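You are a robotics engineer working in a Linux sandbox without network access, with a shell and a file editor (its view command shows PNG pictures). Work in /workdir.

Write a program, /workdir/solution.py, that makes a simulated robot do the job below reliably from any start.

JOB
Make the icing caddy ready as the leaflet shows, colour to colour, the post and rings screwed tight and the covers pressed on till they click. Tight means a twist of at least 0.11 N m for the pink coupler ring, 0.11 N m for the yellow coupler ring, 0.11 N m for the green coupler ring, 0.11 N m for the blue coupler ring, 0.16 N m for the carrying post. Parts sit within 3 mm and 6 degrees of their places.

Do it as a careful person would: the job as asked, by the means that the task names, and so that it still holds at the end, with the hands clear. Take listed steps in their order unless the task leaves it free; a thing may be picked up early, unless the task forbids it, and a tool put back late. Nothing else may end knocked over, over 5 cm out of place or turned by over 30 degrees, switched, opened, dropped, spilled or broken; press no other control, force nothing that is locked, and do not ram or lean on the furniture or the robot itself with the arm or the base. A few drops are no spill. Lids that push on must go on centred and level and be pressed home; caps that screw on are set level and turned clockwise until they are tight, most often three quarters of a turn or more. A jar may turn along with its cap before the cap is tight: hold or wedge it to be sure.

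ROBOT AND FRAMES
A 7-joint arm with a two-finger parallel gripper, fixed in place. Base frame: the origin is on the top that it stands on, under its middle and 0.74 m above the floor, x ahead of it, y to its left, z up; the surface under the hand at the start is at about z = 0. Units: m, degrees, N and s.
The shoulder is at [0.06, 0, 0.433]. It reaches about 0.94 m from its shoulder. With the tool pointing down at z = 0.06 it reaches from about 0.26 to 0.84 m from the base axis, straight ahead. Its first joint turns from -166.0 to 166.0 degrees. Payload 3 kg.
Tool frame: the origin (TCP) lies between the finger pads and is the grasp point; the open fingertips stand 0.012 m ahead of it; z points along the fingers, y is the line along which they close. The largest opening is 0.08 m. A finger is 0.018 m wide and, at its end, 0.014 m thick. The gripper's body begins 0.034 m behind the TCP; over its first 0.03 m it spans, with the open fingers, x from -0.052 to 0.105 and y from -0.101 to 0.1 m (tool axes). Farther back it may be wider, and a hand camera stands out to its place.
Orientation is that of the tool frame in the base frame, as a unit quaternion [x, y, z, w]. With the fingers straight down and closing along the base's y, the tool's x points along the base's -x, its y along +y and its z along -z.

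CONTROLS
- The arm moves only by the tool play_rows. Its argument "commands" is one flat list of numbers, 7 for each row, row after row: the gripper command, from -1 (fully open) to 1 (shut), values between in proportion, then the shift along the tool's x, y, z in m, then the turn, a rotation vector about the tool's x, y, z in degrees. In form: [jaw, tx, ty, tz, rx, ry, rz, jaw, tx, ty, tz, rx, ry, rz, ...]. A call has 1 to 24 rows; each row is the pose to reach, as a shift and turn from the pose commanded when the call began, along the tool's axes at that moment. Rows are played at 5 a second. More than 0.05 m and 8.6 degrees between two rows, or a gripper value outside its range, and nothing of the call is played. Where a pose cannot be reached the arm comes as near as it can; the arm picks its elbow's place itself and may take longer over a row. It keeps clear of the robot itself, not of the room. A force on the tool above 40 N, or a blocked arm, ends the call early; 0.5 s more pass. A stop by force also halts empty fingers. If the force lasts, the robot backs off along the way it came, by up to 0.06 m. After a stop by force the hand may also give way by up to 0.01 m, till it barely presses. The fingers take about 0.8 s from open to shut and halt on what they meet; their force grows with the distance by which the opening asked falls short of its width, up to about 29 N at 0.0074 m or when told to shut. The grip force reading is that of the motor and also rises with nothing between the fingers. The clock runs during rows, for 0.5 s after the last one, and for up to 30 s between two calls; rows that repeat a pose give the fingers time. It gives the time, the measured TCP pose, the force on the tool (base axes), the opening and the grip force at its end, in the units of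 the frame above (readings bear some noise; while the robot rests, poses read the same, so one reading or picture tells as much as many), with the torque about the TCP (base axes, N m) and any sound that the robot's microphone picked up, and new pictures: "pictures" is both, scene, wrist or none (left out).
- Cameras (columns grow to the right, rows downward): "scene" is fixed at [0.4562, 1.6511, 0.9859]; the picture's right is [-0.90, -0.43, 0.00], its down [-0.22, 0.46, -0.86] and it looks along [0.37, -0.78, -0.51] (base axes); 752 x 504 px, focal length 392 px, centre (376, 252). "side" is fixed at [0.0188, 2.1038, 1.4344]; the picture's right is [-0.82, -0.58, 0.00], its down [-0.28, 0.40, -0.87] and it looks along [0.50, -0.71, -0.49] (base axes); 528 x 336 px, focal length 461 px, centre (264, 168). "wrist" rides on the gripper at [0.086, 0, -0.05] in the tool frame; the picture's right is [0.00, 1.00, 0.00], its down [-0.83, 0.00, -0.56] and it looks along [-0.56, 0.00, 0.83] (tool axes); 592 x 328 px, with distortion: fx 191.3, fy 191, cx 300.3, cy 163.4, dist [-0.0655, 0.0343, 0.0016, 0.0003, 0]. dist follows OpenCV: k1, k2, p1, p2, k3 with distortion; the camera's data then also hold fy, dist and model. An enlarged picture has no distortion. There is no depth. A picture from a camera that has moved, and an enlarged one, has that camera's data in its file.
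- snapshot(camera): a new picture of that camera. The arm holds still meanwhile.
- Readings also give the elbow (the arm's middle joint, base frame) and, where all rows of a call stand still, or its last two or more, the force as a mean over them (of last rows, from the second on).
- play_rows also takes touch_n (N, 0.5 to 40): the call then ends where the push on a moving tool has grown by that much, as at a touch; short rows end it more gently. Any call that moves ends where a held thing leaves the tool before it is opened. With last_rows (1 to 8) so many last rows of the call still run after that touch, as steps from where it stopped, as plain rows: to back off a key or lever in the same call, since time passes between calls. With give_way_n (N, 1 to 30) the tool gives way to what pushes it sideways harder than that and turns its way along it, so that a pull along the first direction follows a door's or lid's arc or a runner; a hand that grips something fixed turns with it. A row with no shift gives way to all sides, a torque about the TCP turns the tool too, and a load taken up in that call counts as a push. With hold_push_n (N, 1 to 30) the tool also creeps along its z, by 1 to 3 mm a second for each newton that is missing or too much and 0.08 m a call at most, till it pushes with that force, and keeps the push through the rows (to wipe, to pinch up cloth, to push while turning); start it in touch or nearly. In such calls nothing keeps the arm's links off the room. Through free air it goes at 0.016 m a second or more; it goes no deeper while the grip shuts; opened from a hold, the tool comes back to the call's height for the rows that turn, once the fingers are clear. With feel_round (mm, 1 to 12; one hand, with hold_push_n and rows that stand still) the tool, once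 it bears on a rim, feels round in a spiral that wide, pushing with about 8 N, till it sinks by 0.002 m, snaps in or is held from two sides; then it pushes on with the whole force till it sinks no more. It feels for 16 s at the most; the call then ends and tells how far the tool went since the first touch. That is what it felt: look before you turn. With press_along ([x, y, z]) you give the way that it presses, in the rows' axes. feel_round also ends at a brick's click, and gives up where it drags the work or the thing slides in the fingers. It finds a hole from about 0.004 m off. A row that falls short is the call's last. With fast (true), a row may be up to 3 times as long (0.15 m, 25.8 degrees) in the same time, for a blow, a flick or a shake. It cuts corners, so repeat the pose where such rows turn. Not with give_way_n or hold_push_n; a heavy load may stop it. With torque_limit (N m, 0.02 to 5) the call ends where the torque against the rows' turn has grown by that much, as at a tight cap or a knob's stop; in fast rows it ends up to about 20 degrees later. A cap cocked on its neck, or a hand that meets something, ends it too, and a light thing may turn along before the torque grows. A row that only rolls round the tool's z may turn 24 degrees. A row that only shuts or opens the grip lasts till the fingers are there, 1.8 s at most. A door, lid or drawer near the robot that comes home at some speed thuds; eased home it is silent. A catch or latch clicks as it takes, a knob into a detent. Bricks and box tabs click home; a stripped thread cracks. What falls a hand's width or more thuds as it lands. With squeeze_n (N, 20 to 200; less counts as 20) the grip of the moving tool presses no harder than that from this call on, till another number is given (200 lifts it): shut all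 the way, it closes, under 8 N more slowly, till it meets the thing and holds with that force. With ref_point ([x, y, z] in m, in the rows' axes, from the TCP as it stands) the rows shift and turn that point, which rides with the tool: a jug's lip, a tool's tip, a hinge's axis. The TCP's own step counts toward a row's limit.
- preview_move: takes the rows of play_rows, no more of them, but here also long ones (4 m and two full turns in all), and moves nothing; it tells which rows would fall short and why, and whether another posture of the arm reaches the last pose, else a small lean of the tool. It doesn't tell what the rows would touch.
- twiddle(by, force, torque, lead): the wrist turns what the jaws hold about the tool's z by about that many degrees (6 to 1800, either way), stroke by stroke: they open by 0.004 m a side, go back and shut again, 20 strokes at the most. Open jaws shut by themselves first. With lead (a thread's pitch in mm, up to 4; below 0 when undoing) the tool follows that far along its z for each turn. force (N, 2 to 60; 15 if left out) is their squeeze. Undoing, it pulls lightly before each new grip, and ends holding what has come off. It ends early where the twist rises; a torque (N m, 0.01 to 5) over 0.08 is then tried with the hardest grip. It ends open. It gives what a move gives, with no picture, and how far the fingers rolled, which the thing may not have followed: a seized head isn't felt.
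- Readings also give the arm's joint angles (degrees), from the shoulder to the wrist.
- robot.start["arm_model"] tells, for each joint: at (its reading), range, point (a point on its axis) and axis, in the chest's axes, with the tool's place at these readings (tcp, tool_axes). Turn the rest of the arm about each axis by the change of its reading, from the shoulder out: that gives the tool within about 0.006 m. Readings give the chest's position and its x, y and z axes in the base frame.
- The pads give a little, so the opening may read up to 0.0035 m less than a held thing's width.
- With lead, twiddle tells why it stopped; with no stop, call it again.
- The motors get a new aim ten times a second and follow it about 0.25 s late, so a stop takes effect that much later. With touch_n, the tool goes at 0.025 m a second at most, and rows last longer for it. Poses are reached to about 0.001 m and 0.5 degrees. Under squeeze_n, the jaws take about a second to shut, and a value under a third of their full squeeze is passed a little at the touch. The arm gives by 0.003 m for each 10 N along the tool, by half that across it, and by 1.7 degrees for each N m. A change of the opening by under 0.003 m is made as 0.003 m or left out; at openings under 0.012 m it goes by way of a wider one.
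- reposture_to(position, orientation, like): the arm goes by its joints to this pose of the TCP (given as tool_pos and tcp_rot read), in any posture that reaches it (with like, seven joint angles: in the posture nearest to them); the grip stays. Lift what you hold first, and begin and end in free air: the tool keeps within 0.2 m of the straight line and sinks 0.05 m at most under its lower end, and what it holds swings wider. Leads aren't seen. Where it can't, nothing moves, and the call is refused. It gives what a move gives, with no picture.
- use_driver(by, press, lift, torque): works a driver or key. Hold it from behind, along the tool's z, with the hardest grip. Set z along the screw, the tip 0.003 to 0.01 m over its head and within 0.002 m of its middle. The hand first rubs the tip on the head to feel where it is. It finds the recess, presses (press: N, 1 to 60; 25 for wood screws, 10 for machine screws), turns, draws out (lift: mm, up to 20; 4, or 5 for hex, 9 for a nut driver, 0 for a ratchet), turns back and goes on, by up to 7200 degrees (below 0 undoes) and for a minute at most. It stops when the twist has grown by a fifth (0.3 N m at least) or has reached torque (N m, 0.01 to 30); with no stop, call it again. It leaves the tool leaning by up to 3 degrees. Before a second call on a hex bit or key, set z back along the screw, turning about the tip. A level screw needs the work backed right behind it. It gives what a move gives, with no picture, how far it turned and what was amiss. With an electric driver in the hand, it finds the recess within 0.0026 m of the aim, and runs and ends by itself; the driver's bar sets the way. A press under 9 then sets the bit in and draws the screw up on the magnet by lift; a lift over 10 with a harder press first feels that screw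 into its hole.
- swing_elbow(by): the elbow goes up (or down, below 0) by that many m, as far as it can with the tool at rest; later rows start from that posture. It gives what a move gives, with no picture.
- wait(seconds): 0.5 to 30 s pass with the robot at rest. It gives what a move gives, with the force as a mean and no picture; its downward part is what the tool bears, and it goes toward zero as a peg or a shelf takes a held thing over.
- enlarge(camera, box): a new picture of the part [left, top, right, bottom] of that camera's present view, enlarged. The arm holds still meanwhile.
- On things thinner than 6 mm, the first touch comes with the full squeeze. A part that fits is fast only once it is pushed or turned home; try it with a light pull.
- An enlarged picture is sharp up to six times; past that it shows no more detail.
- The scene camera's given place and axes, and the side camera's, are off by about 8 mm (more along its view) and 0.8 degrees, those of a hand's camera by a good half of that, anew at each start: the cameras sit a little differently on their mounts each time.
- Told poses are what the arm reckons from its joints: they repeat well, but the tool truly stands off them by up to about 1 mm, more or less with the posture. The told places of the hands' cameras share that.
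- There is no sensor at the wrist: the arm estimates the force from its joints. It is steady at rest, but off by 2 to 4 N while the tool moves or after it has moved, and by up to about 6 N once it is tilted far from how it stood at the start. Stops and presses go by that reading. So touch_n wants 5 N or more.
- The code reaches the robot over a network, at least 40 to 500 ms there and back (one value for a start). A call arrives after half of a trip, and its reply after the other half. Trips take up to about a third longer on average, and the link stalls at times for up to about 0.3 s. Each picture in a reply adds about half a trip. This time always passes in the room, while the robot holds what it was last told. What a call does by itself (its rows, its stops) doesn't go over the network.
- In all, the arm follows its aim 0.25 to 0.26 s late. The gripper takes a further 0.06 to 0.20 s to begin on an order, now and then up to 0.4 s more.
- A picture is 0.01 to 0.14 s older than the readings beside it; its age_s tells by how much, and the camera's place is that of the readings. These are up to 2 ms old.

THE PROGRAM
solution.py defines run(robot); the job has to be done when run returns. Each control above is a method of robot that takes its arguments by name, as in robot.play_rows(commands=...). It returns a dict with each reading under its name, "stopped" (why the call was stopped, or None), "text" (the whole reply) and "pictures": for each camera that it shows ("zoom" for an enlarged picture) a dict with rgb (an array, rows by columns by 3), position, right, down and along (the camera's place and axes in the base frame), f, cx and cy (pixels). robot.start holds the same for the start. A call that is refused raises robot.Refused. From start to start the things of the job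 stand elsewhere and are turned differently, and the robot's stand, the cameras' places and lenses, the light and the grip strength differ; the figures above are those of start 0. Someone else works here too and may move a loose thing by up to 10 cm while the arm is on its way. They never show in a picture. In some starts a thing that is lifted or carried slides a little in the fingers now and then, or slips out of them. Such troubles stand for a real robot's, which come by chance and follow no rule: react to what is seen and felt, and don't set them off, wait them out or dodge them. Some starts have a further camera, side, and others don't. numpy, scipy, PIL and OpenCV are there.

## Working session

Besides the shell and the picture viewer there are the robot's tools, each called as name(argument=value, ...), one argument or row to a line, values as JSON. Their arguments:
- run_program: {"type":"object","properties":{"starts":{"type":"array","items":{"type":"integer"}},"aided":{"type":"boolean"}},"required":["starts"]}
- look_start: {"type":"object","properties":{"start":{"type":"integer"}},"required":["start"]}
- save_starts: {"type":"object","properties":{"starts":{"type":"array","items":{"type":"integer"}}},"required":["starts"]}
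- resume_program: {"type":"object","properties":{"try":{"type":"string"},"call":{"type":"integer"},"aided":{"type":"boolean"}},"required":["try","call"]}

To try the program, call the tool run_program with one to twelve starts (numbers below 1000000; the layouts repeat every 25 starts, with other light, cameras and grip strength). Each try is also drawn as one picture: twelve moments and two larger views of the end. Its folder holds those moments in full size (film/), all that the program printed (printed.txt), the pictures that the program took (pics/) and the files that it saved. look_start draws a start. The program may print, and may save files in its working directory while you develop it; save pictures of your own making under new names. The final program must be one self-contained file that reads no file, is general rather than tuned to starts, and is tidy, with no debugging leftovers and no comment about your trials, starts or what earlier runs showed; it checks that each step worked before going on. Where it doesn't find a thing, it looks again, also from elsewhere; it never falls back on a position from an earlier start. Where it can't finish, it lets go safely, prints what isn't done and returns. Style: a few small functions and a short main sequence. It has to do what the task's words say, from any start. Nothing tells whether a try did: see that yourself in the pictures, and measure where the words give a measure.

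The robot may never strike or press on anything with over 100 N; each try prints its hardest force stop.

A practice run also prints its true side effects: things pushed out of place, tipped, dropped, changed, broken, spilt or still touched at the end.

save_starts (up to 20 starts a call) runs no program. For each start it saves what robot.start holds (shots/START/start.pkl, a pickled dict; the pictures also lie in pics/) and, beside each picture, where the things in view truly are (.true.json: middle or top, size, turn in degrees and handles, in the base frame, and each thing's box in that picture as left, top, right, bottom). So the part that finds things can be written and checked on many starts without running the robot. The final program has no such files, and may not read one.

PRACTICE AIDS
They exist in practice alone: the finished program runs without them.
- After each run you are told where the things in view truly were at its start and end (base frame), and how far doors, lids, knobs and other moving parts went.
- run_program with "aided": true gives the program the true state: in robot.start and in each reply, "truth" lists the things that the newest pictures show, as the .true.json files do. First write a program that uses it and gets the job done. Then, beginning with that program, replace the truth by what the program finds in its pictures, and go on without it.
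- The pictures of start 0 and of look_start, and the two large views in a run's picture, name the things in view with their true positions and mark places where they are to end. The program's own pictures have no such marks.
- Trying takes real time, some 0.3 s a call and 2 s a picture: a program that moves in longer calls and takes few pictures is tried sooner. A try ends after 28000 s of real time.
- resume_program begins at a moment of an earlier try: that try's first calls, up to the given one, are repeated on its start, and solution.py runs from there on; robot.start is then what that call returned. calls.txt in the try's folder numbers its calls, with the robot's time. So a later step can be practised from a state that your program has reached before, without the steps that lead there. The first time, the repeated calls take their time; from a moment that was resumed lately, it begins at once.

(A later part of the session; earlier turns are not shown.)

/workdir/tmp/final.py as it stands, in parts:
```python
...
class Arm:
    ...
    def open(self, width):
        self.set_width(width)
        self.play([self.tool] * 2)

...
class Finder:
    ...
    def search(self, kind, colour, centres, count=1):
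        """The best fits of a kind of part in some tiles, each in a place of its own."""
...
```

run_program(
  starts=[116,117,118,119,120,121,122,123,124,203],
)

```text
start 116: the program ran to its end; ended at 1596 s after 578 calls; force stops 0; side effects: none; picture: runs/038_start116/film.png
truly, at the start (base frame, m): pink icing bottle middle [0.503, -0.647, 0.065], turned 60.0 degrees; star piping tip middle [0.686, -0.382, 0.008], turned -35.0 degrees; yellow icing bottle middle [0.379, -0.613, 0.065], turned 179.0 degrees; star piping tip middle [0.361, -0.388, 0.032], turned -81.0 degrees; green icing bottle middle [0.57, -0.517, 0.065], turned 143.0 degrees; star piping tip middle [0.455, -0.095, 0.032], turned -141.0 degrees; blue icing bottle middle [0.402, -0.711, 0.065], turned 20.0 degrees; star piping tip middle [0.619, -0.016, 0.032], turned -23.0 degrees; pink coupler ring middle [0.533, -0.371, 0.023], turned 79.0 degrees; pink tip cover middle [0.501, 0.028, 0.028], turned -117.0 degrees; yellow coupler ring middle [0.567, -0.11, 0.023], turned -20.0 degrees; yellow tip cover middle [0.369, -0.287, 0.028], turned -130.0 degrees; green coupler ring middle [0.6, -0.25, 0.023], turned -77.0 degrees; green tip cover middle [0.412, 0.051, 0.028], turned -94.0 degrees; blue coupler ring middle [0.628, -0.122, 0.023], turned 13.0 degrees; blue tip cover middle [0.529, -0.041, 0.028], turned -155.0 degrees
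truly, at the end (base frame, m): pink icing bottle middle [0.449, -0.454, 0.075], turned 178.0 degrees; yellow icing bottle middle [0.449, -0.374, 0.075], turned -180.0 degrees; green icing bottle middle [0.449, -0.258, 0.075], turned 89.0 degrees; blue icing bottle middle [0.448, -0.178, 0.075], turned -90.0 degrees; pink coupler ring middle [0.449, -0.454, 0.113], turned -63.0 degrees; pink tip cover middle [0.449, -0.454, 0.139], turned -122.0 degrees; yellow coupler ring middle [0.449, -0.374, 0.113], turned -76.0 degrees; yellow tip cover middle [0.449, -0.374, 0.139], turned -43.0 degrees; green coupler ring middle [0.449, -0.258, 0.113], turned 105.0 degrees; green tip cover middle [0.449, -0.258, 0.139], turned -24.0 degrees; blue coupler ring middle [0.448, -0.178, 0.113], turned -15.0 degrees; blue tip cover middle [0.448, -0.178, 0.139], turned -137.0 degrees; carrying post middle [0.449, -0.315, 0.11], turned 167.0 degrees; icing caddy leaflet middle [0.2, -0.298, 0.133], turned 94.0 degrees; icing caddy middle [0.455, -0.315, 0.038], turned 90.0 degrees; icing work board middle [0.485, -0.315, 0.013], turned 90.0 degrees
The caddy is ready.

start 117: the program ran to its end; ended at 1252 s after 524 calls; force stops 0; side effects: none; picture: runs/038_start117/film.png
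truly, at the start (base frame, m): pink icing bottle middle [0.532, -0.172, 0.065], turned 148.0 degrees; star piping tip middle [0.679, 0.178, 0.032], turned 13.0 degrees; yellow icing bottle middle [0.607, -0.281, 0.065], turned 4.0 degrees; star piping tip middle [0.653, -0.224, 0.032], turned 106.0 degrees; green icing bottle middle [0.451, -0.175, 0.065], turned 133.0 degrees; star piping tip middle [0.632, 0.217, 0.032], turned 71.0 degrees; blue icing bottle middle [0.508, -0.305, 0.065], turned -83.0 degrees; star piping tip middle [0.427, 0.157, 0.032], turned 143.0 degrees; pink coupler ring middle [0.674, 0.389, 0.023], turned 67.0 degrees; pink tip cover middle [0.643, -0.04, 0.028], turned -40.0 degrees; yellow coupler ring middle [0.466, 0.341, 0.023], turned -24.0 degrees; yellow tip cover middle [0.661, 0.446, 0.028], turned -134.0 degrees; green coupler ring middle [0.399, 0.06, 0.023], turned -169.0 degrees; green tip cover middle [0.496, 0.415, 0.028], turned 163.0 degrees; blue coupler ring middle [0.55, 0.344, 0.023], turned 124.0 degrees; blue tip cover middle [0.45, 0.403, 0.028], turned -49.0 degrees
truly, at the end (base frame, m): pink icing bottle middle [0.499, -0.054, 0.075], turned 180.0 degrees; yellow icing bottle middle [0.5, 0.026, 0.075], turned 180.0 degrees; green icing bottle middle [0.5, 0.143, 0.075], turned -91.0 degrees; blue icing bottle middle [0.499, 0.223, 0.075], turned -2.0 degrees; pink coupler ring middle [0.499, -0.054, 0.113], turned -39.0 degrees; pink tip cover middle [0.499, -0.054, 0.139], turned -117.0 degrees; yellow coupler ring middle [0.5, 0.026, 0.113], turned -140.0 degrees; yellow tip cover middle [0.5, 0.026, 0.139], turned 12.0 degrees; green coupler ring middle [0.5, 0.143, 0.113], turned -37.0 degrees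; green tip cover middle [0.5, 0.143, 0.139], turned 15.0 degrees; blue coupler ring middle [0.499, 0.223, 0.113], turned 51.0 degrees; blue tip cover middle [0.499, 0.223, 0.139], turned 12.0 degrees; carrying post middle [0.499, 0.085, 0.11], turned 6.0 degrees; icing caddy middle [0.505, 0.085, 0.038], turned 90.0 degrees; icing caddy leaflet middle [0.241, 0.112, 0.133], turned 95.0 degrees; icing work board middle [0.535, 0.085, 0.013], turned 90.0 degrees
The caddy is ready.

start 118: the program ran to its end; ended at 1462 s after 640 calls; force stops 0; side effects: none; picture: runs/038_start118/film.png
truly, at the start (base frame, m): pink icing bottle middle [0.611, 0.463, 0.065], turned 23.0 degrees; star piping tip middle [0.493, 0.534, 0.032], turned 14.0 degrees; yellow icing bottle middle [0.433, 0.694, 0.065], turned 81.0 degrees; star piping tip middle [0.255, 0.64, 0.032], turned 115.0 degrees; green icing bottle middle [0.601, 0.691, 0.065], turned -175.0 degrees; star piping tip middle [0.311, 0.758, 0.008], turned -7.0 degrees; blue icing bottle middle [0.53, 0.454, 0.065], turned 50.0 degrees; star piping tip middle [-0.032, 0.39, 0.008], turned -16.0 degrees; pink coupler ring middle [0.135, 0.636, 0.023], turned -92.0 degrees; pink tip cover middle [0.034, 0.727, 0.028], turned -80.0 degrees; yellow coupler ring middle [-0.1, 0.553, 0.023], turned 64.0 degrees; yellow tip cover middle [-0.18, 0.608, 0.028], turned 18.0 degrees; green coupler ring middle [0.168, 0.475, 0.023], turned 86.0 degrees; green tip cover middle [-0.077, 0.722, 0.028], turned -97.0 degrees; blue coupler ring middle [0.102, 0.463, 0.023], turned -110.0 degrees; blue tip cover middle [0.234, 0.446, 0.028], turned 14.0 degrees
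truly, at the end (base frame, m): pink icing bottle middle [0.353, 0.549, 0.075], turned 179.0 degrees; yellow icing bottle middle [0.273, 0.55, 0.075], turned -90.0 degrees; green icing bottle middle [0.156, 0.55, 0.075], turned 90.0 degrees; blue icing bottle middle [0.077, 0.55, 0.075], turned 180.0 degrees; pink coupler ring middle [0.353, 0.549, 0.113], turned 46.0 degrees; pink tip cover middle [0.353, 0.549, 0.139], turned 48.0 degrees; yellow coupler ring middle [0.273, 0.55, 0.113], turned 180.0 degrees; yellow tip cover middle [0.273, 0.55, 0.139], turned -2.0 degrees; green coupler ring middle [0.156, 0.55, 0.113], turned 112.0 degrees; green tip cover middle [0.156, 0.55, 0.139], turned 76.0 degrees; blue coupler ring middle [0.077, 0.55, 0.113], turned -155.0 degrees; blue tip cover middle [0.077, 0.55, 0.139], turned 47.0 degrees; carrying post middle [0.215, 0.549, 0.11], turned -8.0 degrees; icing caddy middle [0.215, 0.555, 0.038], turned 180.0 degrees; icing caddy leaflet middle [0.256, 0.284, 0.133], turned 175.0 degrees; icing work board middle [0.215, 0.585, 0.013], turned -180.0 degrees
Trouble: the post is no longer where it was
Trouble: things lie otherwise than was planned for
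The caddy is ready.

start 119: the program ran to its end; ended at 1470 s after 607 calls; force stops 0; side effects: none; picture: runs/038_start119/film.png
truly, at the start (base frame, m): pink icing bottle middle [0.66, 0.213, 0.065], turned -130.0 degrees; star piping tip middle [0.607, 0.23, 0.032], turned -140.0 degrees; yellow icing bottle middle [0.467, 0.486, 0.065], turned -33.0 degrees; star piping tip middle [0.636, 0.315, 0.032], turned -51.0 degrees; green icing bottle middle [0.484, 0.267, 0.065], turned -131.0 degrees; star piping tip middle [0.302, 0.665, 0.032], turned 160.0 degrees; blue icing bottle middle [0.593, 0.126, 0.065], turned 18.0 degrees; star piping tip middle [0.56, 0.396, 0.032], turned -107.0 degrees; pink coupler ring middle [0.067, 0.699, 0.023], turned 134.0 degrees; pink tip cover middle [0.262, 0.706, 0.028], turned -80.0 degrees; yellow coupler ring middle [0.001, 0.516, 0.018], turned -49.0 degrees; yellow tip cover middle [0.178, 0.403, 0.028], turned -157.0 degrees; green coupler ring middle [0.385, 0.537, 0.023], turned 164.0 degrees; green tip cover middle [0.13, 0.688, 0.028], turned -4.0 degrees; blue coupler ring middle [0.181, 0.774, 0.023], turned 95.0 degrees; blue tip cover middle [0.024, 0.655, 0.028], turned 103.0 degrees
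truly, at the end (base frame, m): pink icing bottle middle [0.392, 0.314, 0.075], turned -45.0 degrees; yellow icing bottle middle [0.336, 0.371, 0.075], turned 135.0 degrees; green icing bottle middle [0.253, 0.454, 0.075], turned 135.0 degrees; blue icing bottle middle [0.196, 0.51, 0.075], turned 135.0 degrees; pink coupler ring middle [0.392, 0.314, 0.113], turned -90.0 degrees; pink tip cover middle [0.392, 0.314, 0.139], turned -60.0 degrees; yellow coupler ring middle [0.336, 0.371, 0.113], turned -176.0 degrees; yellow tip cover middle [0.336, 0.371, 0.139], turned 65.0 degrees; green coupler ring middle [0.253, 0.454, 0.113], turned 118.0 degrees; green tip cover middle [0.253, 0.454, 0.139], turned 86.0 degrees; blue coupler ring middle [0.196, 0.51, 0.113], turned 170.0 degrees; blue tip cover middle [0.196, 0.51, 0.139], turned 73.0 degrees; carrying post middle [0.294, 0.412, 0.11], turned -64.0 degrees; icing caddy leaflet middle [0.127, 0.248, 0.133], turned 135.0 degrees; icing caddy middle [0.298, 0.416, 0.038], turned 135.0 degrees; icing work board middle [0.318, 0.438, 0.013], turned 135.0 degrees
Trouble: the arm was stopped on its way (stopped in row 4: the held thing left the tool; the commanded pose is now the measured one)
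Trouble: the blue ring is no longer where it was
The caddy is ready.

start 120: the program ran to its end; ended at 1389 s after 588 calls; force stops 0; side effects: none; picture: runs/038_start120/film.png
truly, at the start (base frame, m): pink icing bottle middle [0.677, -0.205, 0.065], turned 110.0 degrees; star piping tip middle [0.497, -0.092, 0.032], turned -41.0 degrees; yellow icing bottle middle [0.66, -0.379, 0.022], turned 11.0 degrees; star piping tip middle [0.73, -0.17, 0.032], turned -100.0 degrees; green icing bottle middle [0.479, -0.37, 0.022], turned 126.0 degrees; star piping tip middle [0.655, -0.099, 0.032], turned -13.0 degrees; blue icing bottle middle [0.467, 0.177, 0.065], turned -9.0 degrees; star piping tip middle [0.477, 0.015, 0.032], turned -40.0 degrees; pink coupler ring middle [0.436, 0.43, 0.023], turned -95.0 degrees; pink tip cover middle [0.468, 0.241, 0.028], turned -142.0 degrees; yellow coupler ring middle [0.553, 0.442, 0.023], turned 86.0 degrees; yellow tip cover middle [0.665, 0.29, 0.028], turned -96.0 degrees; green coupler ring middle [0.52, 0.521, 0.023], turned -119.0 degrees; green tip cover middle [0.723, 0.223, 0.028], turned 144.0 degrees; blue coupler ring middle [0.728, 0.367, 0.023], turned 124.0 degrees; blue tip cover middle [0.696, 0.531, 0.028], turned 159.0 degrees
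truly, at the end (base frame, m): pink icing bottle middle [0.55, -0.005, 0.075], turned -180.0 degrees; yellow icing bottle middle [0.55, 0.076, 0.075], turned -180.0 degrees; green icing bottle middle [0.55, 0.192, 0.075], turned -90.0 degrees; blue icing bottle middle [0.55, 0.272, 0.075], turned -180.0 degrees; pink coupler ring middle [0.55, -0.005, 0.113], turned 99.0 degrees; pink tip cover middle [0.55, -0.005, 0.139], turned -55.0 degrees; yellow coupler ring middle [0.55, 0.076, 0.113], turned 173.0 degrees; yellow tip cover middle [0.55, 0.076, 0.139], turned 17.0 degrees; green coupler ring middle [0.55, 0.192, 0.113], turned 155.0 degrees; green tip cover middle [0.55, 0.192, 0.139], turned 54.0 degrees; blue coupler ring middle [0.55, 0.272, 0.113], turned -56.0 degrees; blue tip cover middle [0.55, 0.272, 0.139], turned 23.0 degrees; carrying post middle [0.549, 0.133, 0.11], turned -66.0 degrees; icing caddy middle [0.555, 0.133, 0.038], turned 90.0 degrees; icing caddy leaflet middle [0.287, 0.133, 0.133], turned 81.0 degrees; icing work board middle [0.585, 0.135, 0.013], turned 90.0 degrees
Trouble: the yellow bottle is no longer where it was
Trouble: things lie otherwise than was planned for
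The caddy is ready.

start 121: the program ran to its end; ended at 1249 s after 532 calls; force stops 0; side effects: none; picture: runs/038_start121/film.png
truly, at the start (base frame, m): pink icing bottle middle [0.846, 0.115, 0.065], turned -108.0 degrees; star piping tip middle [0.706, 0.233, 0.032], turned 116.0 degrees; yellow icing bottle middle [0.743, 0.081, 0.065], turned 43.0 degrees; star piping tip middle [0.634, 0.252, 0.032], turned 134.0 degrees; green icing bottle middle [0.788, 0.03, 0.065], turned 67.0 degrees; star piping tip middle [0.437, 0.187, 0.032], turned -58.0 degrees; blue icing bottle middle [0.728, -0.073, 0.065], turned -144.0 degrees; star piping tip middle [0.561, 0.436, 0.032], turned -44.0 degrees; pink coupler ring middle [0.41, 0.646, 0.017], turned -98.0 degrees; pink tip cover middle [0.337, 0.323, 0.028], turned -31.0 degrees; yellow coupler ring middle [0.496, 0.451, 0.023], turned -35.0 degrees; yellow tip cover middle [0.386, 0.29, 0.028], turned -64.0 degrees; green coupler ring middle [0.209, 0.477, 0.023], turned -84.0 degrees; green tip cover middle [0.287, 0.479, 0.028], turned -54.0 degrees; blue coupler ring middle [0.27, 0.569, 0.023], turned -74.0 degrees; blue tip cover middle [0.404, 0.522, 0.028], turned -95.0 degrees
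truly, at the end (base frame, m): pink icing bottle middle [0.603, 0.174, 0.075], turned 45.0 degrees; yellow icing bottle middle [0.546, 0.231, 0.075], turned 44.0 degrees; green icing bottle middle [0.464, 0.313, 0.075], turned -45.0 degrees; blue icing bottle middle [0.407, 0.37, 0.075], turned -45.0 degrees; pink coupler ring middle [0.603, 0.174, 0.113], turned 85.0 degrees; pink tip cover middle [0.603, 0.174, 0.139], turned 27.0 degrees; yellow coupler ring middle [0.546, 0.231, 0.113], turned 95.0 degrees; yellow tip cover middle [0.546, 0.231, 0.139], turned 2.0 degrees; green coupler ring middle [0.464, 0.313, 0.113], turned -30.0 degrees; green tip cover middle [0.464, 0.313, 0.139], turned 88.0 degrees; blue coupler ring middle [0.407, 0.37, 0.113], turned 66.0 degrees; blue tip cover middle [0.407, 0.37, 0.139], turned 63.0 degrees; carrying post middle [0.505, 0.272, 0.11], turned -124.0 degrees; icing caddy middle [0.509, 0.276, 0.038], turned 135.0 degrees; icing caddy leaflet middle [0.334, 0.057, 0.133], turned 124.0 degrees; icing work board middle [0.53, 0.297, 0.013], turned 135.0 degrees
The caddy is ready.

start 122: the program ran to its end; ended at 1453 s after 591 calls; force stops 0; side effects: none; picture: runs/038_start122/film.png
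truly, at the start (base frame, m): pink icing bottle middle [0.744, 0.073, 0.028], turned 46.0 degrees; star piping tip middle [0.723, 0.3, 0.032], turned 50.0 degrees; yellow icing bottle middle [0.59, 0.208, 0.065], turned 61.0 degrees; star piping tip middle [0.663, 0.255, 0.032], turned -154.0 degrees; green icing bottle middle [0.543, 0.113, 0.065], turned 48.0 degrees; star piping tip middle [0.284, 0.616, 0.032], turned 49.0 degrees; blue icing bottle middle [0.408, 0.089, 0.022], turned -144.0 degrees; star piping tip middle [0.343, 0.295, 0.032], turned -97.0 degrees; pink coupler ring middle [0.421, 0.562, 0.023], turned 171.0 degrees; pink tip cover middle [0.252, 0.644, 0.028], turned -39.0 degrees; yellow coupler ring middle [0.202, 0.67, 0.023], turned -45.0 degrees; yellow tip cover middle [0.054, 0.645, 0.028], turned 176.0 degrees; green coupler ring middle [0.226, 0.448, 0.023], turned -57.0 degrees; green tip cover middle [0.134, 0.698, 0.028], turned -28.0 degrees; blue coupler ring middle [0.122, 0.576, 0.023], turned -158.0 degrees; blue tip cover middle [0.633, 0.465, 0.014], turned 28.0 degrees
truly, at the end (base frame, m): pink icing bottle middle [0.462, 0.314, 0.075], turned -137.0 degrees; yellow icing bottle middle [0.406, 0.37, 0.075], turned -46.0 degrees; green icing bottle middle [0.324, 0.453, 0.075], turned 45.0 degrees; blue icing bottle middle [0.268, 0.509, 0.075], turned 45.0 degrees; pink coupler ring middle [0.462, 0.314, 0.113], turned 103.0 degrees; pink tip cover middle [0.462, 0.314, 0.139], turned -57.0 degrees; yellow coupler ring middle [0.406, 0.37, 0.113], turned -56.0 degrees; yellow tip cover middle [0.406, 0.37, 0.139], turned 1.0 degrees; green coupler ring middle [0.324, 0.453, 0.113], turned -99.0 degrees; green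 tip cover middle [0.324, 0.453, 0.139], turned 18.0 degrees; blue coupler ring middle [0.268, 0.509, 0.113], turned -17.0 degrees; blue tip cover middle [0.268, 0.509, 0.139], turned -55.0 degrees; carrying post middle [0.364, 0.412, 0.11], turned -105.0 degrees; icing caddy middle [0.368, 0.416, 0.038], turned 135.0 degrees; icing caddy leaflet middle [0.155, 0.24, 0.133], turned 127.0 degrees; icing work board middle [0.389, 0.438, 0.013], turned 135.0 degrees
Trouble: the pink bottle is no longer where it was
Trouble: the tip is no longer where it was
The caddy is ready.

start 123: the program ran to its end; ended at 1695 s after 634 calls; force stops 0; side effects: none; picture: runs/038_start123/film.png
truly, at the start (base frame, m): pink icing bottle middle [0.533, -0.12, 0.022], turned -116.0 degrees; star piping tip middle [0.636, -0.012, 0.032], turned -9.0 degrees; yellow icing bottle middle [0.72, 0.206, 0.065], turned -52.0 degrees; star piping tip middle [0.748, 0.096, 0.032], turned 158.0 degrees; green icing bottle middle [0.791, 0.056, 0.065], turned -143.0 degrees; star piping tip middle [0.488, 0.419, 0.032], turned 180.0 degrees; blue icing bottle middle [0.544, 0.043, 0.065], turned 11.0 degrees; star piping tip middle [0.658, 0.124, 0.032], turned -62.0 degrees; pink coupler ring middle [0.585, 0.383, 0.023], turned -7.0 degrees; pink tip cover middle [0.306, 0.263, 0.028], turned 109.0 degrees; yellow coupler ring middle [0.416, 0.568, 0.017], turned 147.0 degrees; yellow tip cover middle [0.237, 0.548, 0.028], turned 148.0 degrees; green coupler ring middle [0.146, 0.419, 0.023], turned 80.0 degrees; green tip cover middle [0.423, 0.395, 0.028], turned 175.0 degrees; blue coupler ring middle [0.272, 0.595, 0.023], turned 133.0 degrees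; blue tip cover middle [0.307, 0.476, 0.028], turned -145.0 degrees
truly, at the end (base frame, m): pink icing bottle middle [0.568, 0.139, 0.075], turned -47.0 degrees; yellow icing bottle middle [0.511, 0.195, 0.075], turned 135.0 degrees; green icing bottle middle [0.429, 0.277, 0.075], turned -136.0 degrees; blue icing bottle middle [0.372, 0.333, 0.075], turned 135.0 degrees; pink coupler ring middle [0.568, 0.139, 0.113], turned 129.0 degrees; pink tip cover middle [0.568, 0.139, 0.139], turned -3.0 degrees; yellow coupler ring middle [0.511, 0.195, 0.113], turned -144.0 degrees; yellow tip cover middle [0.511, 0.195, 0.139], turned -95.0 degrees; green coupler ring middle [0.429, 0.277, 0.113], turned 93.0 degrees; green tip cover middle [0.429, 0.277, 0.139], turned -10.0 degrees; blue coupler ring middle [0.372, 0.333, 0.113], turned -92.0 degrees; blue tip cover middle [0.372, 0.333, 0.139], turned -48.0 degrees; carrying post middle [0.47, 0.236, 0.11], turned 154.0 degrees; icing caddy leaflet middle [0.324, 0.083, 0.133], turned 135.0 degrees; icing caddy middle [0.474, 0.24, 0.038], turned 135.0 degrees; icing work board middle [0.495, 0.262, 0.013], turned 135.0 degrees
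Trouble: the arm was stopped on its way (stopped in row 9: the held thing left the tool; the commanded pose is now the measured one)
Trouble: the arm was stopped on its way (stopped in row 5: the held thing left the tool; the commanded pose is now the measured one)
The caddy is ready.

start 124: the program ran to its end; ended at 1131 s after 493 calls; force stops 0; side effects: none; picture: runs/038_start124/film.png
truly, at the start (base frame, m): pink icing bottle middle [0.687, -0.104, 0.065], turned -109.0 degrees; star piping tip middle [0.738, -0.047, 0.032], turned -38.0 degrees; yellow icing bottle middle [0.612, -0.042, 0.065], turned 34.0 degrees; star piping tip middle [0.865, 0.033, 0.032], turned 123.0 degrees; green icing bottle middle [0.69, -0.277, 0.022], turned 149.0 degrees; blue icing bottle middle [0.786, 0.168, 0.065], turned -48.0 degrees; star piping tip middle [0.465, 0.123, 0.032], turned 108.0 degrees; pink coupler ring middle [0.36, 0.418, 0.023], turned -118.0 degrees; pink tip cover middle [0.384, 0.525, 0.028], turned -175.0 degrees; yellow coupler ring middle [0.317, 0.493, 0.023], turned -17.0 degrees; yellow tip cover middle [0.426, 0.383, 0.028], turned 172.0 degrees; green coupler ring middle [0.209, 0.347, 0.023], turned -40.0 degrees; green tip cover middle [0.507, 0.532, 0.014], turned 34.0 degrees; blue coupler ring middle [0.418, 0.148, 0.023], turned -157.0 degrees; blue tip cover middle [0.578, 0.369, 0.028], turned -56.0 degrees; carrying post middle [0.644, 0.187, 0.029], turned -126.0 degrees
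truly, at the end (base frame, m): pink icing bottle middle [0.639, 0.068, 0.075], turned -45.0 degrees; yellow icing bottle middle [0.582, 0.124, 0.075], turned 45.0 degrees; green icing bottle middle [0.5, 0.207, 0.075], turned -135.0 degrees; blue icing bottle middle [0.443, 0.264, 0.075], turned 45.0 degrees; pink coupler ring middle [0.639, 0.068, 0.113], turned -130.0 degrees; pink tip cover middle [0.639, 0.068, 0.139], turned -137.0 degrees; yellow coupler ring middle [0.582, 0.124, 0.113], turned 120.0 degrees; yellow tip cover middle [0.582, 0.124, 0.139], turned -131.0 degrees; green coupler ring middle [0.5, 0.207, 0.113], turned -2.0 degrees; green tip cover middle [0.5, 0.207, 0.139], turned -110.0 degrees; blue coupler ring middle [0.443, 0.264, 0.113], turned 168.0 degrees; blue tip cover middle [0.443, 0.264, 0.139], turned 74.0 degrees; carrying post middle [0.541, 0.165, 0.11], turned -138.0 degrees; icing caddy middle [0.545, 0.17, 0.038], turned 135.0 degrees; icing caddy leaflet middle [0.3, 0.048, 0.133], turned 132.0 degrees; icing work board middle [0.566, 0.191, 0.013], turned 135.0 degrees
The caddy is ready.

start 203: the program ran to its end; ended at 1365 s after 575 calls; force stops 0; side effects: none; picture: runs/038_start203/film.png
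truly, at the start (base frame, m): pink icing bottle middle [0.629, 0.088, 0.065], turned 106.0 degrees; star piping tip middle [0.571, 0.226, 0.032], turned -132.0 degrees; yellow icing bottle middle [0.469, 0.177, 0.065], turned -25.0 degrees; star piping tip middle [0.527, 0.361, 0.032], turned -34.0 degrees; green icing bottle middle [0.528, 0.127, 0.065], turned -127.0 degrees; star piping tip middle [0.514, 0.558, 0.008], turned -38.0 degrees; blue icing bottle middle [0.728, 0.23, 0.065], turned -90.0 degrees; star piping tip middle [0.368, 0.301, 0.032], turned -2.0 degrees; pink coupler ring middle [0.151, 0.606, 0.023], turned 60.0 degrees; pink tip cover middle [0.251, 0.763, 0.028], turned 160.0 degrees; yellow coupler ring middle [0.18, 0.665, 0.023], turned -30.0 degrees; yellow tip cover middle [0.208, 0.733, 0.028], turned -33.0 degrees; green coupler ring middle [0.237, 0.402, 0.023], turned 175.0 degrees; green tip cover middle [0.484, 0.602, 0.014], turned 43.0 degrees; blue coupler ring middle [0.091, 0.511, 0.018], turned 124.0 degrees; blue tip cover middle [0.179, 0.444, 0.027], turned -96.0 degrees
truly, at the end (base frame, m): pink icing bottle middle [0.462, 0.316, 0.075], turned -135.0 degrees; yellow icing bottle middle [0.404, 0.372, 0.075], turned -137.0 degrees; green icing bottle middle [0.322, 0.455, 0.075], turned -45.0 degrees; blue icing bottle middle [0.266, 0.511, 0.075], turned 45.0 degrees; pink coupler ring middle [0.462, 0.316, 0.113], turned -160.0 degrees; pink tip cover middle [0.462, 0.316, 0.139], turned 12.0 degrees; yellow coupler ring middle [0.404, 0.372, 0.113], turned 99.0 degrees; yellow tip cover middle [0.404, 0.372, 0.139], turned 2.0 degrees; green coupler ring middle [0.322, 0.455, 0.113], turned -48.0 degrees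; green tip cover middle [0.322, 0.455, 0.139], turned 156.0 degrees; blue coupler ring middle [0.266, 0.511, 0.113], turned 179.0 degrees; blue tip cover middle [0.266, 0.511, 0.139], turned 44.0 degrees; carrying post middle [0.364, 0.413, 0.11], turned 26.0 degrees; icing caddy middle [0.368, 0.417, 0.038], turned 135.0 degrees; icing caddy leaflet middle [0.171, 0.223, 0.133], turned 137.0 degrees; icing work board middle [0.389, 0.438, 0.013], turned 135.0 degrees
Trouble: things lie otherwise than was planned for
The caddy is ready.
```

```bash
cd /workdir; cmp solution.py tmp/final.py && echo "solution.py is the final build"; python3 - <<'E'
import glob,re,numpy as np
R={'post':[],'ring':[]}; clicks=[]
for f in sorted(glob.glob('runs/03[35]_*/log.txt')):
    tw=[];stops=0
    for l in open(f):
        t=l.split()
        if len(t)<2: continue
        if t[1]=='twist': tw.append(float(t[2]))
        if t[1]=='pressed': clicks.append('snap' in l)
        if t[1]=='seated' and tw: R['post' if 'post' in l else 'ring'].append(max(tw)); tw=[]
for k,v in R.items(): print(k,len(v),'greatest twist per part: min %.2f median %.2f'%(min(v),np.median(v)), sorted(v)[:5])
print('clicks heard',sum(clicks),'of',len(clicks))
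E
grep -l crack runs/03[3-8]*/log.txt; ls runs/038_start123 | tr '\n' ' '
```

```text
solution.py is the final build
post 16 greatest twist per part: min 0.24 median 0.32 [0.24, 0.24, 0.24, 0.27, 0.28]
ring 60 greatest twist per part: min 0.05 median 0.38 [0.05, 0.15, 0.16, 0.16, 0.18]
clicks heard 60 of 60
calls.txt film film.png pics printed.txt solution.py 
```

View /workdir/runs/038_start123/film.png

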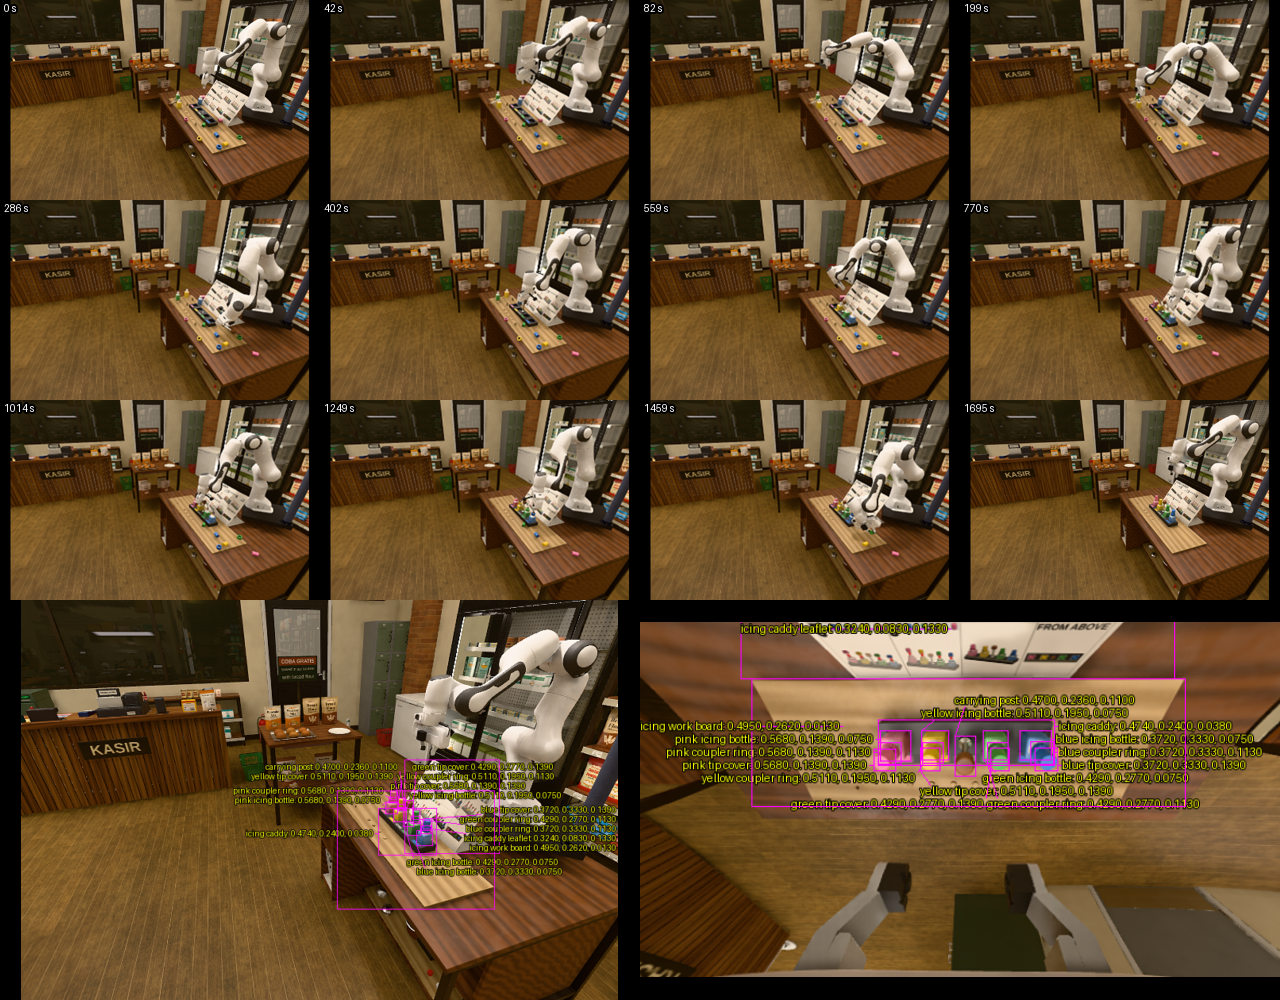

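```bash
cd /workdir && python3 - <<'E'
import glob,re,numpy as np
rows=[]
for f in sorted(glob.glob('runs/03[35]_*/log.txt')):
    tw=[];ev=[]
    for l in open(f):
        t=l.split()
        if len(t)<2: continue
        if 'torque_limit' in l: ev.append(('STOP' if 'stopped' in l else 'go')+re.search(r'T \[[^]]*, ([^],]*)\]',l)[1]+'@'+t[1])
        if t[1]=='screw': ev.append('togo'+t[-1])
        if t[1]=='twist': tw.append(float(t[2])); ev.append('tw'+t[2])
        if t[1]=='seated':
            if tw: rows.append((max(tw),f[5:17],t[2:4],ev))
            tw=[];ev=[]
for r in sorted(rows)[:5]: print(r[:3],' '.join(r[3][-11:]))
print('all twists: pct 5/25/50/75/95',np.percentile([float(e[2:]) for r in rows for e in r[3] if e[:2]=='tw'],[5,25,50,75,95]))
print('last togo pct',np.percentile([float([e for e in r[3] if e[:4]=='togo'][-1][4:]) for r in rows],[0,5,25,50,75,95,100]))
E
```

```text
(0.05, '035_start111', ['pink', 'ring']) togo69.5 tw-0.01 STOP0.05@#421 togo-77.3 tw0.05 STOP0.07@#426 togo-112 tw0.05 STOP0.0@#431 togo-147 tw0.01
(0.15, '033_start100', ['green', 'ring']) togo1.04 tw0.15 tw0.06 STOP-0.04@#453 togo-58.5 tw0.11 tw0.09 tw0.07 tw0.14 tw0.08 tw0.12
(0.16, '033_start105', ['pink', 'ring']) go0.0@#344 togo180 STOP0.09@#346 togo-7.09 tw0.15 tw0.09 tw0.12 tw0 STOP0.06@#360 togo-117 tw0.16
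(0.16, '035_start113', ['green', 'ring']) go-0.05@#335 togo60.1 STOP0.01@#337 togo-3.87 tw0.08 tw0.15 tw0.16 tw0.14 tw0.13 tw0.12 tw0.15
(0.18, '035_start107', ['blue', 'ring']) togo154 STOP-0.12@#290 togo-28.3 tw0.08 tw0.18 tw0.12 tw0.09 tw0.15 tw0.15 tw0.12 tw0.12
all twists: pct 5/25/50/75/95 [-0.01    0.1325  0.26    0.41    0.6535]
last togo pct [-256.     -124.5     -43.325   -13.25     -5.4775    8.2675   20.7   ]
```

```bash
cd /workdir && cmp solution.py tmp/final.py && echo identical && python -m py_compile solution.py && echo compiles && wc -l solution.py && grep -nE "open\(|truth|pickle|np\.load|imread|imwrite" solution.py | head
```

```text
identical
compiles
2104 solution.py
274:    def open(self, width):
1939:    arm.open(opening)
1987:    arm.open(0.05)
```

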